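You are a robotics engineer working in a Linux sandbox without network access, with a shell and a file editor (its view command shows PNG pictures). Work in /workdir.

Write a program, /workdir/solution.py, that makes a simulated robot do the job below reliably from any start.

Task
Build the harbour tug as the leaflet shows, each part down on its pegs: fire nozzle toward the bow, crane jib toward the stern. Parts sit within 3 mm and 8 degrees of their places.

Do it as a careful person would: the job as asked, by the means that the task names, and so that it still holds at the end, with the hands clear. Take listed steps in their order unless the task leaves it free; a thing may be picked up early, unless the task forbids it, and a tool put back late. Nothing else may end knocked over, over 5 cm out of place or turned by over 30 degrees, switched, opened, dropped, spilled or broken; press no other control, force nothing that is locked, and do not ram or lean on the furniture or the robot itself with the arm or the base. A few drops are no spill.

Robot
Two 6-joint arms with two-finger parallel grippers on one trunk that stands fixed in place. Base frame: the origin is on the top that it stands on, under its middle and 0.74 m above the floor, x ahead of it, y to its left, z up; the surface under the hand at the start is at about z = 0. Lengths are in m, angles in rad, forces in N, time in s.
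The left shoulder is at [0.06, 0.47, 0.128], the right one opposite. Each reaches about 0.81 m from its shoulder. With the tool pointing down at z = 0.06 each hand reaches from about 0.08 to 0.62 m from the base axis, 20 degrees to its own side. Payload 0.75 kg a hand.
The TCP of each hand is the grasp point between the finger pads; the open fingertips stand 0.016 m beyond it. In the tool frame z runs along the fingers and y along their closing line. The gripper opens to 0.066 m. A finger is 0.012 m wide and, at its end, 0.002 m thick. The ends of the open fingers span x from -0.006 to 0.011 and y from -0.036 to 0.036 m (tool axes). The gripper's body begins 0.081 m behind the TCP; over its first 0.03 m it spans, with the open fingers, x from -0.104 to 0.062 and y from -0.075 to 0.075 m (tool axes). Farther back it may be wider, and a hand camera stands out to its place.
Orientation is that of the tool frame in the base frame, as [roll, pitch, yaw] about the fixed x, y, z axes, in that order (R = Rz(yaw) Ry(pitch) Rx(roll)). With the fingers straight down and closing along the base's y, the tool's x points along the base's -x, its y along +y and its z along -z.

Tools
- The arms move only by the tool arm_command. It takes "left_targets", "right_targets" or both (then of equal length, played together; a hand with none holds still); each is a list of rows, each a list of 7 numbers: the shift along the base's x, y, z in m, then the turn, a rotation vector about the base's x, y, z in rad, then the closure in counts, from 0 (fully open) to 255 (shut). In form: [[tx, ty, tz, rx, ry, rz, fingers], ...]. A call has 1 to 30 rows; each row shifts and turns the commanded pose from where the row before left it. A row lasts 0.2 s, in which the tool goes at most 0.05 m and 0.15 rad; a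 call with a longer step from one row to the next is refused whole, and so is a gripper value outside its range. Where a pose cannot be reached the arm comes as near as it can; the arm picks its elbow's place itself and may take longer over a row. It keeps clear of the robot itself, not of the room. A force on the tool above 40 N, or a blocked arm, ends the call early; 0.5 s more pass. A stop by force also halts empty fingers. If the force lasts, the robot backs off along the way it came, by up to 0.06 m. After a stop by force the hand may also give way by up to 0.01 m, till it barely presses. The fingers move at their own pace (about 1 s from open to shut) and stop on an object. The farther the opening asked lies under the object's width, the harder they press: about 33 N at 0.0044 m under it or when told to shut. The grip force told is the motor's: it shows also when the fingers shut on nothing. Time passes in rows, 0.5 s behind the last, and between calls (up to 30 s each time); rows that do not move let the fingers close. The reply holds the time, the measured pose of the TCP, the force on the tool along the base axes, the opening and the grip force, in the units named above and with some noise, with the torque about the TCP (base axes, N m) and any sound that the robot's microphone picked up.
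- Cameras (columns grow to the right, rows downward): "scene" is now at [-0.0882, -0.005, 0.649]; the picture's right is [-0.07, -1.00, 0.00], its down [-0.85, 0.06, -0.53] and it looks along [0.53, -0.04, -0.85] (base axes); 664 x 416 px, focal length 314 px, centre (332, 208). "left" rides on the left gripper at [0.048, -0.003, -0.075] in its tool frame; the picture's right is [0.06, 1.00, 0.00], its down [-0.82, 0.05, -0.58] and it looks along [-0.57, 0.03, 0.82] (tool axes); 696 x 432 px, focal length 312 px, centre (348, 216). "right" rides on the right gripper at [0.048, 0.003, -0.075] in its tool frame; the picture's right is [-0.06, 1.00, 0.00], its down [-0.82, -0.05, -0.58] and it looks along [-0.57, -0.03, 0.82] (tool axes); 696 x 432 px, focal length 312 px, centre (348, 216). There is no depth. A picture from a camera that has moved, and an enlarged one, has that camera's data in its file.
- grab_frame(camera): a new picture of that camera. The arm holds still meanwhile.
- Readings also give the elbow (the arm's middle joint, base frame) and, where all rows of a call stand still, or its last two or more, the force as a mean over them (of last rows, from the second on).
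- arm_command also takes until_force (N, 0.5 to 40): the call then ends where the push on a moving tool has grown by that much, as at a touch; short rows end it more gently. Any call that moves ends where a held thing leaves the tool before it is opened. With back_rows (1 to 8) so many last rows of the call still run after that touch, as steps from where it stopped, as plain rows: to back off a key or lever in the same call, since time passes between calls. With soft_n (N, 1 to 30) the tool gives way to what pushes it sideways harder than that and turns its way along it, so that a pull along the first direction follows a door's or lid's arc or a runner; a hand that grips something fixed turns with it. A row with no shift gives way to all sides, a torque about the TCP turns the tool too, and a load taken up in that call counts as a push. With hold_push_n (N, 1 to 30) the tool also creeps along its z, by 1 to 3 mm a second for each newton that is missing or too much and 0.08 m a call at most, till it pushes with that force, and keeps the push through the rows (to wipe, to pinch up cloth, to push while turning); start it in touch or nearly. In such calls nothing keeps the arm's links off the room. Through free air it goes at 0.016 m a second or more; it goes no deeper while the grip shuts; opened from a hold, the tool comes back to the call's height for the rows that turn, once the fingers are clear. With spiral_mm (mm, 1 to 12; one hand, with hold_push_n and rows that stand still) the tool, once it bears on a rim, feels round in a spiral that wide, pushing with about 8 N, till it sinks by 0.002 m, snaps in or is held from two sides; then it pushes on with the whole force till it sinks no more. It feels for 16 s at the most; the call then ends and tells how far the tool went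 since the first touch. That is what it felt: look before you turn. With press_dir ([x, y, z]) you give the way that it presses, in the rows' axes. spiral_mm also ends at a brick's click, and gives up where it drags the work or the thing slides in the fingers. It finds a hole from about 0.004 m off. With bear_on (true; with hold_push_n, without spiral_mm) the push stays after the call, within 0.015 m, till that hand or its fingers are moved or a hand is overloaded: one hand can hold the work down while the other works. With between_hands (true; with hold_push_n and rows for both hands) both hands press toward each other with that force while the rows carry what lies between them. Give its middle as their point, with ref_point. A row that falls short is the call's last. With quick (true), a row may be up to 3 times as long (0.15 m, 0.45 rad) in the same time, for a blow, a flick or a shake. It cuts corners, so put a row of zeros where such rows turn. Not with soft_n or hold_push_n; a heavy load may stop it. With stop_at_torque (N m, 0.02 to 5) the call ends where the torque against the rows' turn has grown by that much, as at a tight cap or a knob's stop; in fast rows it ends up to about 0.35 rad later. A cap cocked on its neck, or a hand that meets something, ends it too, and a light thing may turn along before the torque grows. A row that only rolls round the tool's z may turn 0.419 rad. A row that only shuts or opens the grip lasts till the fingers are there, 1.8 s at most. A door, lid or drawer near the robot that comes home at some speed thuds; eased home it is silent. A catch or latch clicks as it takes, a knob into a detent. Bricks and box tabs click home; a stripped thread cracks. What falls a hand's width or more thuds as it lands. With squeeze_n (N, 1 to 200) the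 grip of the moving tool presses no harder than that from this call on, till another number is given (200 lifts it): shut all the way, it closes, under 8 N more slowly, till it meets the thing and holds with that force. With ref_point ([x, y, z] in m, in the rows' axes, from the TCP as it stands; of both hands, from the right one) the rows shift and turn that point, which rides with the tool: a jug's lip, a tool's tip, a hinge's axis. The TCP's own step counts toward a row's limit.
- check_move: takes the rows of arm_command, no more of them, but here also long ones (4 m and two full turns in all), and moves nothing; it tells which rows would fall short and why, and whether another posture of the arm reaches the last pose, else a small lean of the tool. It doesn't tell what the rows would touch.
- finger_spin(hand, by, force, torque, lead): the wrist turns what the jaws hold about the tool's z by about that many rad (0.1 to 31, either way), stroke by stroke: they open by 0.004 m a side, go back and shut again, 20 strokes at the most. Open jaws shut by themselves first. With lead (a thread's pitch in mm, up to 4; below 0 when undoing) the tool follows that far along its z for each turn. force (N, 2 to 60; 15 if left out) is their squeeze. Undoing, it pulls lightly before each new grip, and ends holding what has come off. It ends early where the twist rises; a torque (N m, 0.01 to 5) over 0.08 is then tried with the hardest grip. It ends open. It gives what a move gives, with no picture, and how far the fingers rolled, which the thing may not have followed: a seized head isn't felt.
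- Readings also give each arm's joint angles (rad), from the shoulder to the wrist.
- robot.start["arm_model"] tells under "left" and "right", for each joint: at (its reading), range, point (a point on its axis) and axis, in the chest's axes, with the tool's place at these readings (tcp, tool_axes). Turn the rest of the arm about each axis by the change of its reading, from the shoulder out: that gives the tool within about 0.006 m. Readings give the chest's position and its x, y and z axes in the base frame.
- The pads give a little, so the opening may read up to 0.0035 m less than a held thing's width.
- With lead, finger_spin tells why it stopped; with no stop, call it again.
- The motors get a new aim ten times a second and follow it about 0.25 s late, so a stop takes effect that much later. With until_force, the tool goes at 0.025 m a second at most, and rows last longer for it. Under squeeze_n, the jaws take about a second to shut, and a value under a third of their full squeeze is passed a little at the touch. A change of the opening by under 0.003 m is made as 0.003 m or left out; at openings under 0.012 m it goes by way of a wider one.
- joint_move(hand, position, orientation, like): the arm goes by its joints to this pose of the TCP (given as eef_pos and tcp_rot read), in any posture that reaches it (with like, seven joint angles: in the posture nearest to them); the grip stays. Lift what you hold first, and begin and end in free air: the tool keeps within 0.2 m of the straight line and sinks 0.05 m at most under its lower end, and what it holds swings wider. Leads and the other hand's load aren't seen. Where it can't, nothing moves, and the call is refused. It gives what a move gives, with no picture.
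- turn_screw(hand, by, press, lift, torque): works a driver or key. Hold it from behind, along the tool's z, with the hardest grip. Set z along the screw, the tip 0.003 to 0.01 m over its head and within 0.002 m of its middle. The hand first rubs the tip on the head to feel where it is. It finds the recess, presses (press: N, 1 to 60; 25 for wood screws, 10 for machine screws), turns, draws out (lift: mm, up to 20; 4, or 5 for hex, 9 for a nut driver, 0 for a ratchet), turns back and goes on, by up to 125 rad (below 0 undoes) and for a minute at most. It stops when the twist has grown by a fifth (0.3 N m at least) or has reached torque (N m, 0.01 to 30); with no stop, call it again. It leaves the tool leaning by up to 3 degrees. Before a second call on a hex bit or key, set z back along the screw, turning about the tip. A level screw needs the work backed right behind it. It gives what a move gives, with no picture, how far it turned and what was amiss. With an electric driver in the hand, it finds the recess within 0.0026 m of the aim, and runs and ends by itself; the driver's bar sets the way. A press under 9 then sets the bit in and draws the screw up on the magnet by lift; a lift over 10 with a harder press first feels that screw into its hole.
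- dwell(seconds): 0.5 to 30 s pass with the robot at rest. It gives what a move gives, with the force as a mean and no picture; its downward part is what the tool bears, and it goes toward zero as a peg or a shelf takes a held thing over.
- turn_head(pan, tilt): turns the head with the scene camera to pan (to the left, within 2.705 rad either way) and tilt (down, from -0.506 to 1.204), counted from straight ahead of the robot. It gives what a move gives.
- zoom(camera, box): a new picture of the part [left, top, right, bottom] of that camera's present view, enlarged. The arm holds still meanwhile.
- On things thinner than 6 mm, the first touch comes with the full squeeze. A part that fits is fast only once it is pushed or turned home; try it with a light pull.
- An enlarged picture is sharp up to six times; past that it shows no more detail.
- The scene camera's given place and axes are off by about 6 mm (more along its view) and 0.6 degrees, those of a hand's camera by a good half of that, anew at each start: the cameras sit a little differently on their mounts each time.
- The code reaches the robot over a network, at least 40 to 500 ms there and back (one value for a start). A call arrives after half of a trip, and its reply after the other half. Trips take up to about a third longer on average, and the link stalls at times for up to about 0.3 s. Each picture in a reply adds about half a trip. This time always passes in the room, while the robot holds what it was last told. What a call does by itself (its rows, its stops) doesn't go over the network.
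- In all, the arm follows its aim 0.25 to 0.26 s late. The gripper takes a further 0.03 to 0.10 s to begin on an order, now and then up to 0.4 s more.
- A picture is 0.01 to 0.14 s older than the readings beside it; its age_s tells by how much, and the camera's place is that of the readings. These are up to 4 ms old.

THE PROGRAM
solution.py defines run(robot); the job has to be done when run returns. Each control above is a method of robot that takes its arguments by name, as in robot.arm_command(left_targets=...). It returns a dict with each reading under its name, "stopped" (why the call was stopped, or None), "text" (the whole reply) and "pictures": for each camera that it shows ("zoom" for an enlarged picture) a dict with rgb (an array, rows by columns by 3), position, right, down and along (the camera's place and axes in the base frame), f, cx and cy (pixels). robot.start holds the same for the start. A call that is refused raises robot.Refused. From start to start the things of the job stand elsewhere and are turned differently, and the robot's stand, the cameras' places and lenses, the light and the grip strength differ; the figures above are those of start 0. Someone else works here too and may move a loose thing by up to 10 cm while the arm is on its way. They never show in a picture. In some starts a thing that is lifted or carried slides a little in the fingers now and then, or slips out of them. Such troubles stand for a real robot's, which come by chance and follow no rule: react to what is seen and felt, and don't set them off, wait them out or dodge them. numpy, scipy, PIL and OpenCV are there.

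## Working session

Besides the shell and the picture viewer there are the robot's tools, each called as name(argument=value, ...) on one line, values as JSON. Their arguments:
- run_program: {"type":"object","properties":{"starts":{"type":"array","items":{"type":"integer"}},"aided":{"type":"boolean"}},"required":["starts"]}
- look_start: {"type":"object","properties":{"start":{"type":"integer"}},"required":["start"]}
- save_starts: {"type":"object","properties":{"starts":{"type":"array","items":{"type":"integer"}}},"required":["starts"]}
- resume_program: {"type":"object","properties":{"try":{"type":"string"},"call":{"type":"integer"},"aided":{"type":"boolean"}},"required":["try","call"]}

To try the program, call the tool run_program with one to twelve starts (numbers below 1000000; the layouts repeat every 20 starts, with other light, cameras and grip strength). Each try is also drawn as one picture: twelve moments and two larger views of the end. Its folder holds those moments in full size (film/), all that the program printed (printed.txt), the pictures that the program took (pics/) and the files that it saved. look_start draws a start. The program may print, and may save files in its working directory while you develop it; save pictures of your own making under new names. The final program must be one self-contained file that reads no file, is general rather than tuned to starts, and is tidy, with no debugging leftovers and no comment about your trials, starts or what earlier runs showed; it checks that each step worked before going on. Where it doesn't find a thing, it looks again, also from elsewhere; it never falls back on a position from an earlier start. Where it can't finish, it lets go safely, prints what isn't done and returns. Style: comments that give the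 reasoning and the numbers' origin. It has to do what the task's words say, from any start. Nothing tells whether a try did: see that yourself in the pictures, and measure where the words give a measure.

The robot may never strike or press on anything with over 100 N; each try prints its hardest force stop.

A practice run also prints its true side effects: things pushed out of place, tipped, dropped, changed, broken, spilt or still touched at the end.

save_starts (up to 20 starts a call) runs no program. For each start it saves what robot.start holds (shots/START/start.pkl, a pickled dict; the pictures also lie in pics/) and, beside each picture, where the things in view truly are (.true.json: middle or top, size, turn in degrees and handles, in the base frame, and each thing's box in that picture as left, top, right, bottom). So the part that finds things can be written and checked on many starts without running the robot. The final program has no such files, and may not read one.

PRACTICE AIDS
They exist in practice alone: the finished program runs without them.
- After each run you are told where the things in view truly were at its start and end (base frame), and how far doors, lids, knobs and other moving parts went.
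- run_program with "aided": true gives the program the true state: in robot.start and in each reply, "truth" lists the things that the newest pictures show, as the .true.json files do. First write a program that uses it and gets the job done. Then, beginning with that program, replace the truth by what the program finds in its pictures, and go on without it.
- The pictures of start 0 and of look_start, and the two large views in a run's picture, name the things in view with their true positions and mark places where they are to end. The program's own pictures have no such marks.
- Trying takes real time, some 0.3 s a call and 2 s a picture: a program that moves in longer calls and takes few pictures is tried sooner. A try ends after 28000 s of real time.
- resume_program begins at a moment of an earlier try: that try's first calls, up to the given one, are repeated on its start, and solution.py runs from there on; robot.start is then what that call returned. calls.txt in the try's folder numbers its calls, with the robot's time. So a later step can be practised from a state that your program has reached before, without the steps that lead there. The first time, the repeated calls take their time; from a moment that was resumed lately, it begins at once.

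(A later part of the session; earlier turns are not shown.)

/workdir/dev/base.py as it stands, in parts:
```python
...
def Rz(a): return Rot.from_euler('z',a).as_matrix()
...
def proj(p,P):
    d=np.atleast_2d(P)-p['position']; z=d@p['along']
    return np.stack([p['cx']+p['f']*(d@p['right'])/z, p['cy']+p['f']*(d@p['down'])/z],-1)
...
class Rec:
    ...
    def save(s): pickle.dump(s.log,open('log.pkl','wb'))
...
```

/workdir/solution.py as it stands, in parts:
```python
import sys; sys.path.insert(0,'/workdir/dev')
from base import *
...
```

View /tmp/p0.png

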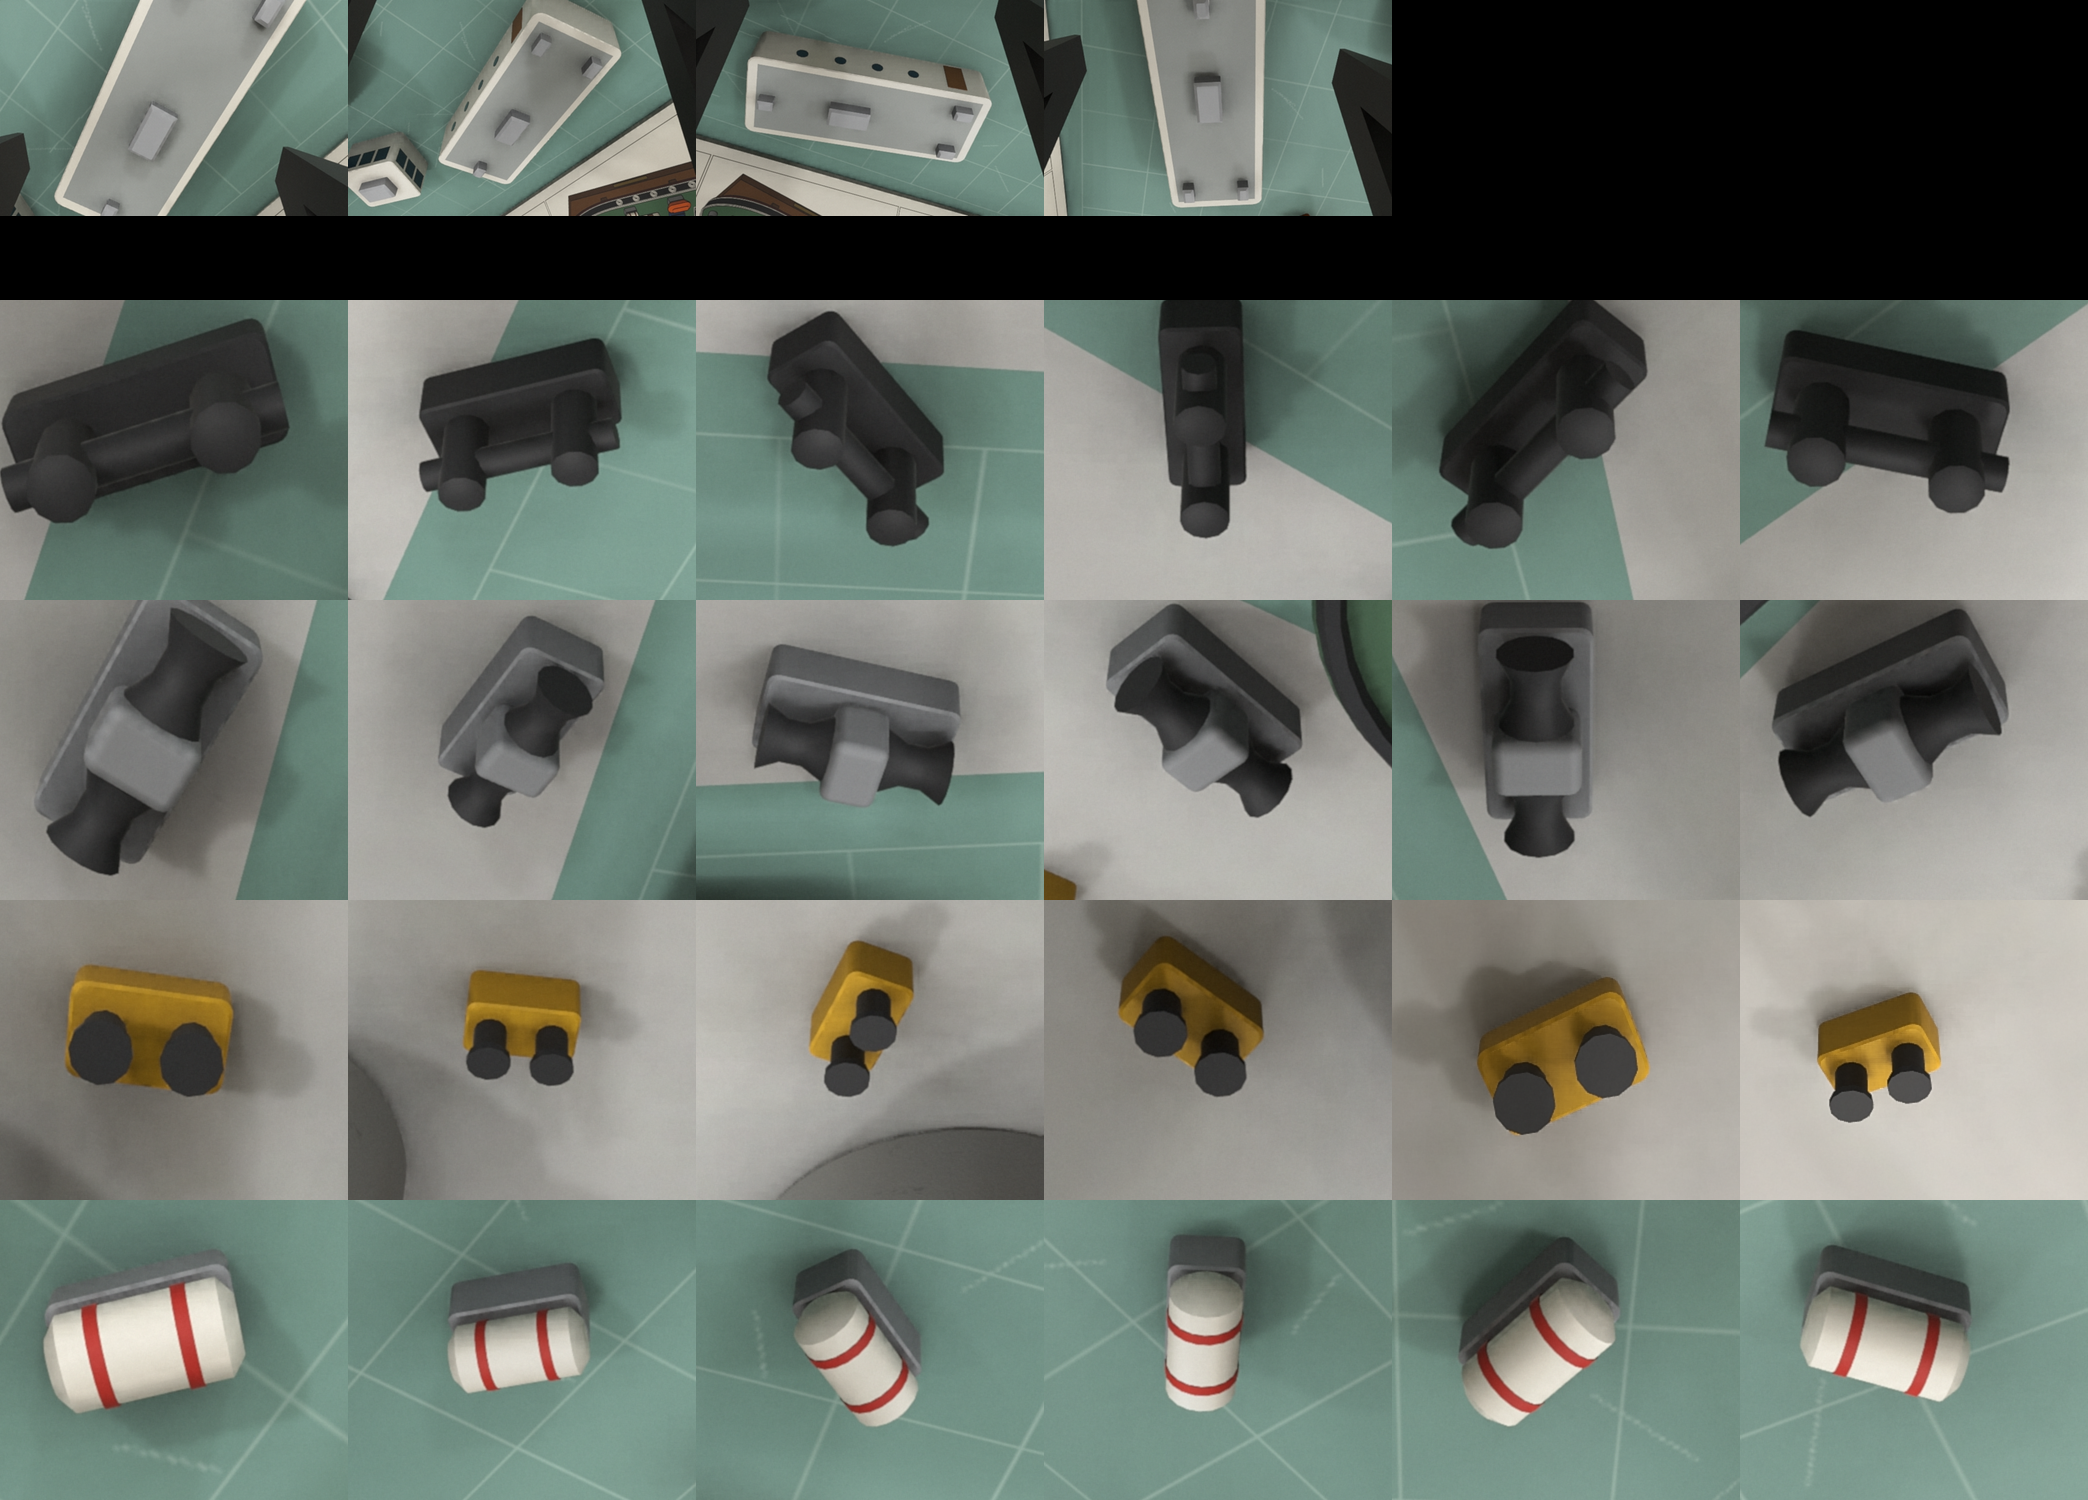

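View /tmp/p1.png

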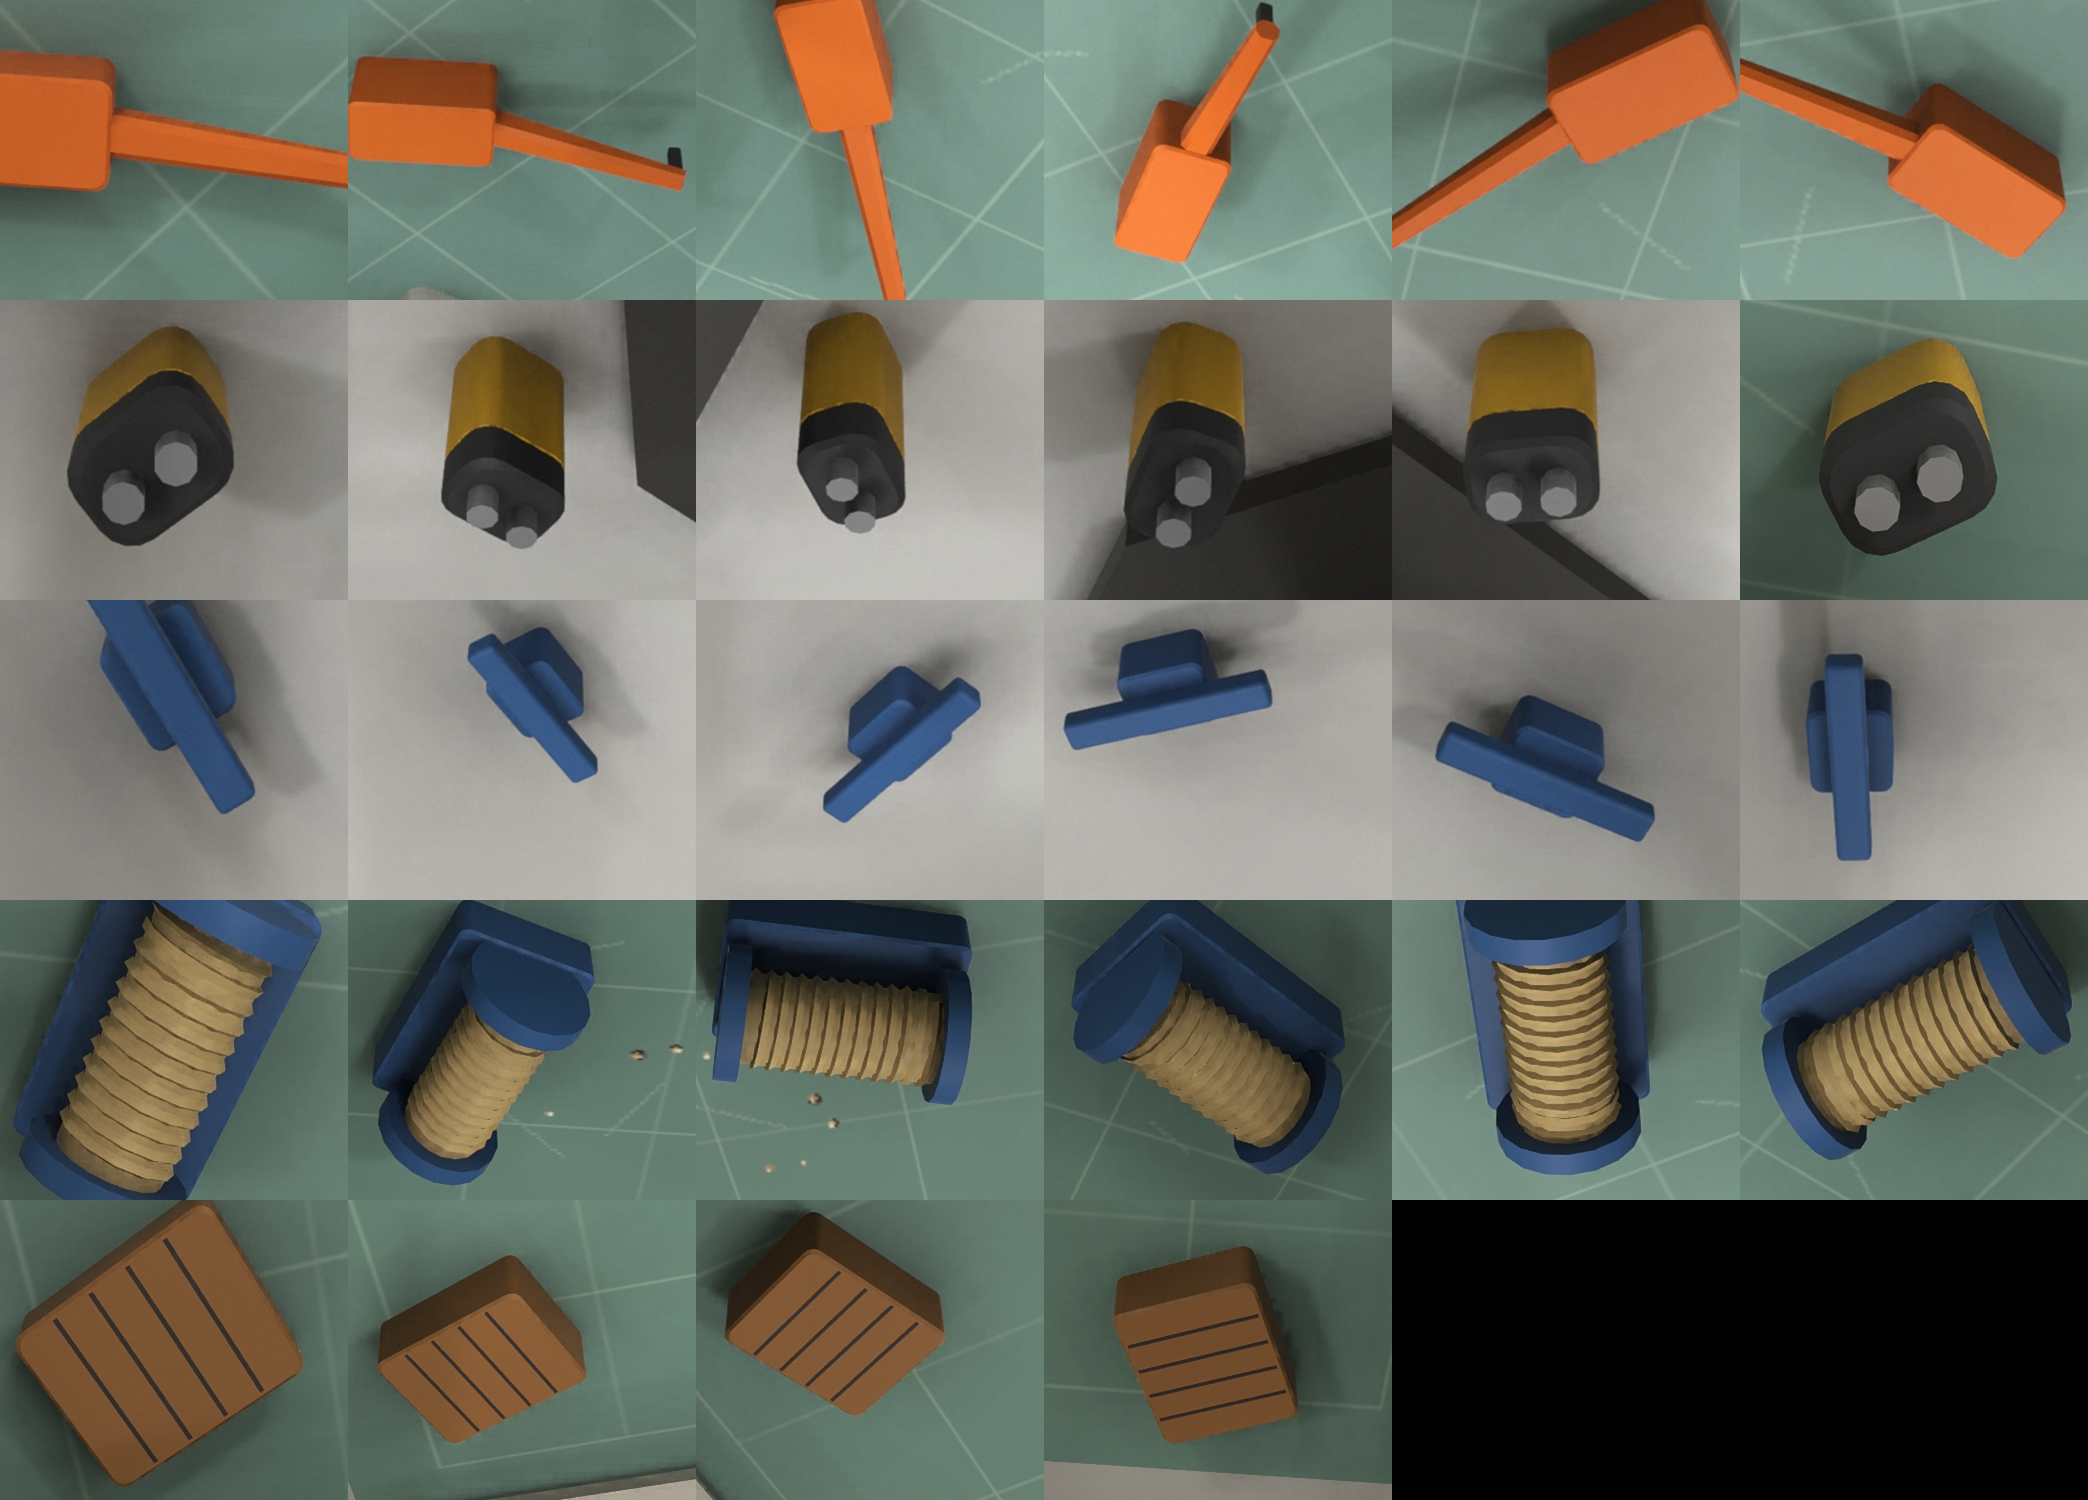

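View /tmp/p2.png

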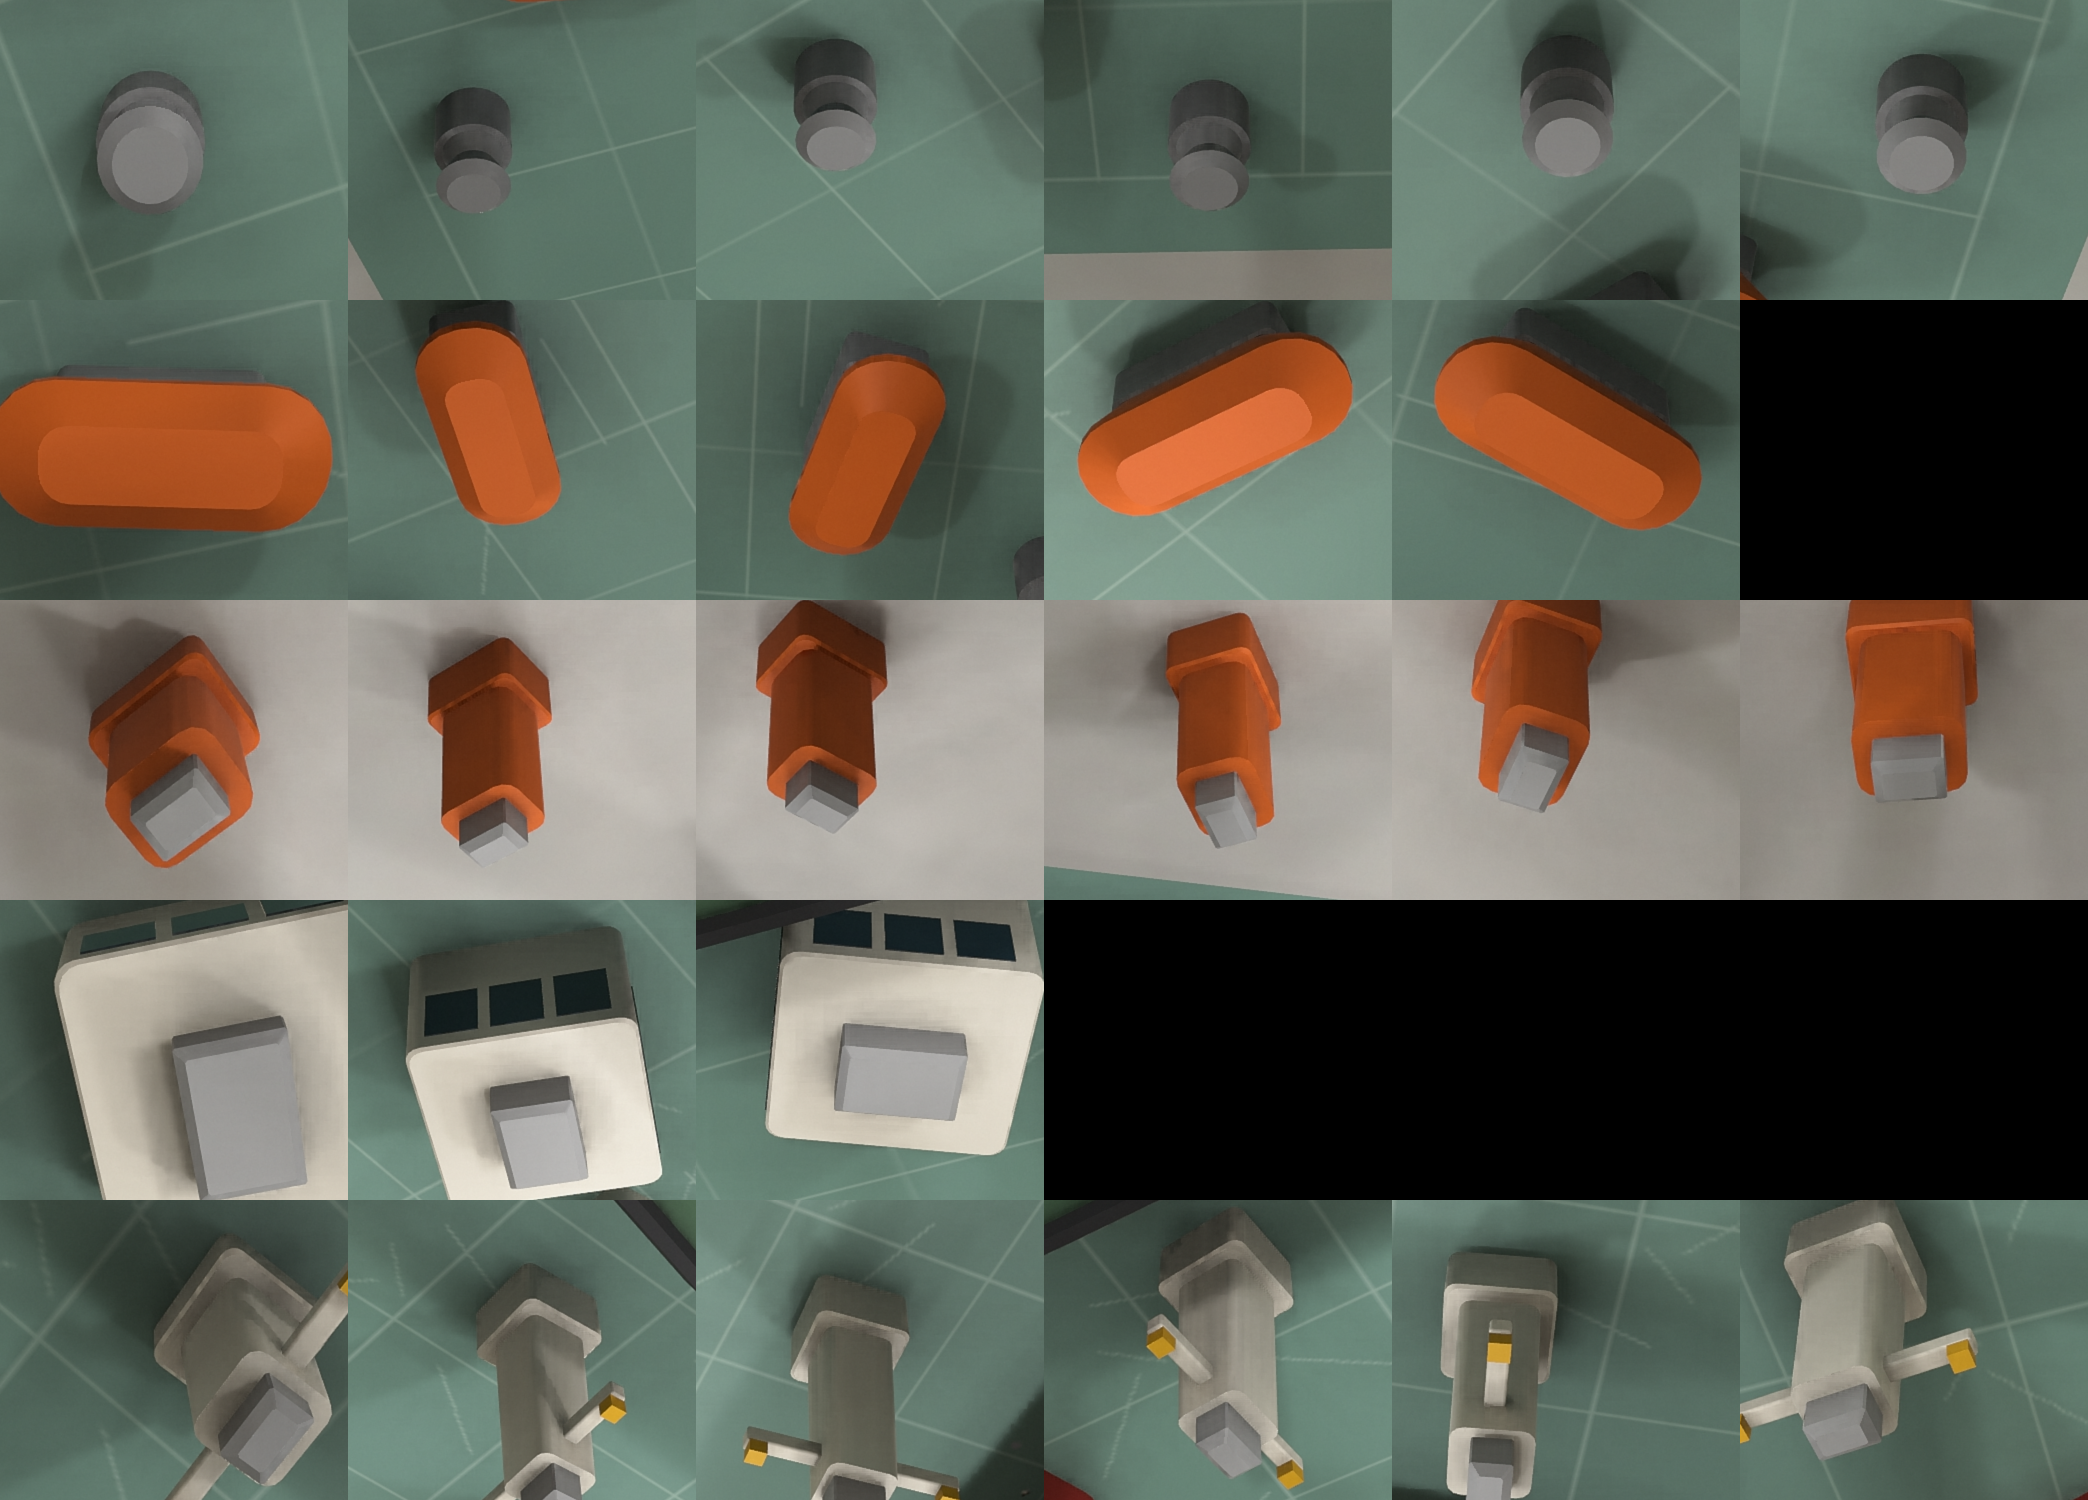

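```bash
cd /workdir; python3 -c "
from PIL import Image
Image.open('/tmp/p3.png').crop((0,0,2088,600)).save('/tmp/p3.png')"
```

```text
(no output)
```

View /tmp/p3.png

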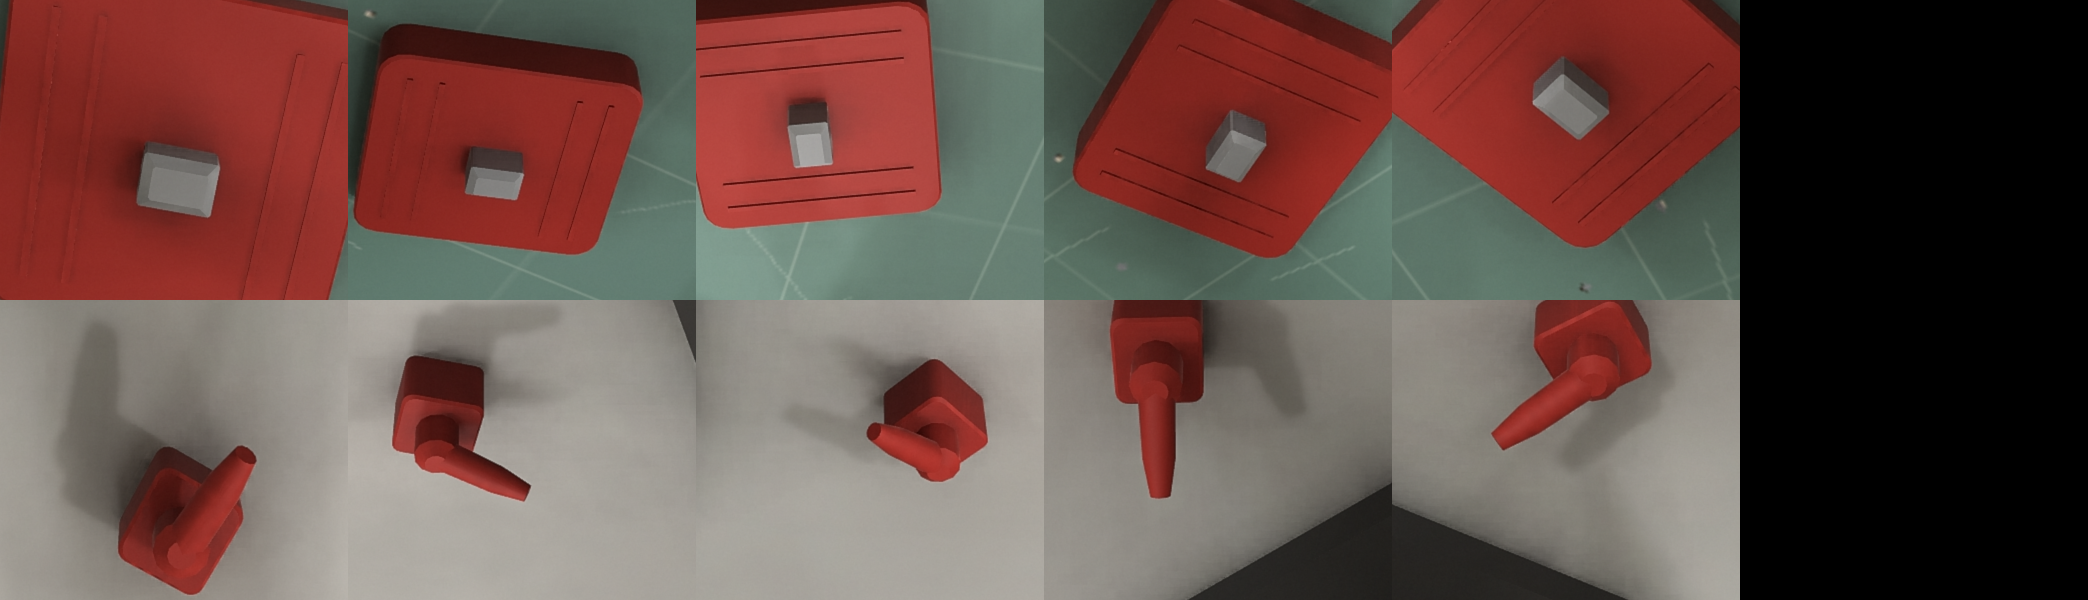

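```bash
cd /workdir; cat > /tmp/r.py <<'EOF'
import sys; sys.path.insert(0,'/workdir/dev')
from base import *
import cv2
from PIL import Image
def load(f):
    p={k:np.array(v) if isinstance(v,list) else v for k,v in json.load(open(f+'.json')).items()}; p['rgb']=np.array(Image.open(f+'.png').convert('RGB')); return p
X,Y=np.meshgrid(np.arange(-210,210,0.25),np.arange(85,-85,-0.25))
P=np.stack([X,Y,0*X+67],-1).reshape(-1,3)/1000@Rz(np.radians(-92)).T+[0.249,-0.117,0]
out=None
for f in ['005','006']:
    p=load(f'runs/004_start6/pics/{f}_zoom'); uv=(proj(p,P)-0.5).astype(np.float32).reshape(*X.shape,2)
    im=cv2.remap(p['rgb'],uv[...,0],uv[...,1],cv2.INTER_CUBIC)
    out=im if out is None else np.where((X>0)[...,None],im,out)
out=np.ascontiguousarray(out)
for x in range(-200,201,20):
    cv2.line(out,((x+210)*4,0),((x+210)*4,680),(255,255,0),1); cv2.putText(out,str(x),((x+210)*4+2,12),0,0.4,(255,255,255))
for y in range(-80,81,20):
    cv2.line(out,(0,(85-y)*4),(1680,(85-y)*4),(255,255,0),1); cv2.putText(out,str(y),(2,(85-y)*4-2),0,0.4,(255,255,255))
Image.fromarray(out).save('/tmp/a.png')
EOF
python3 /tmp/r.py
```

```text
(no output)
```

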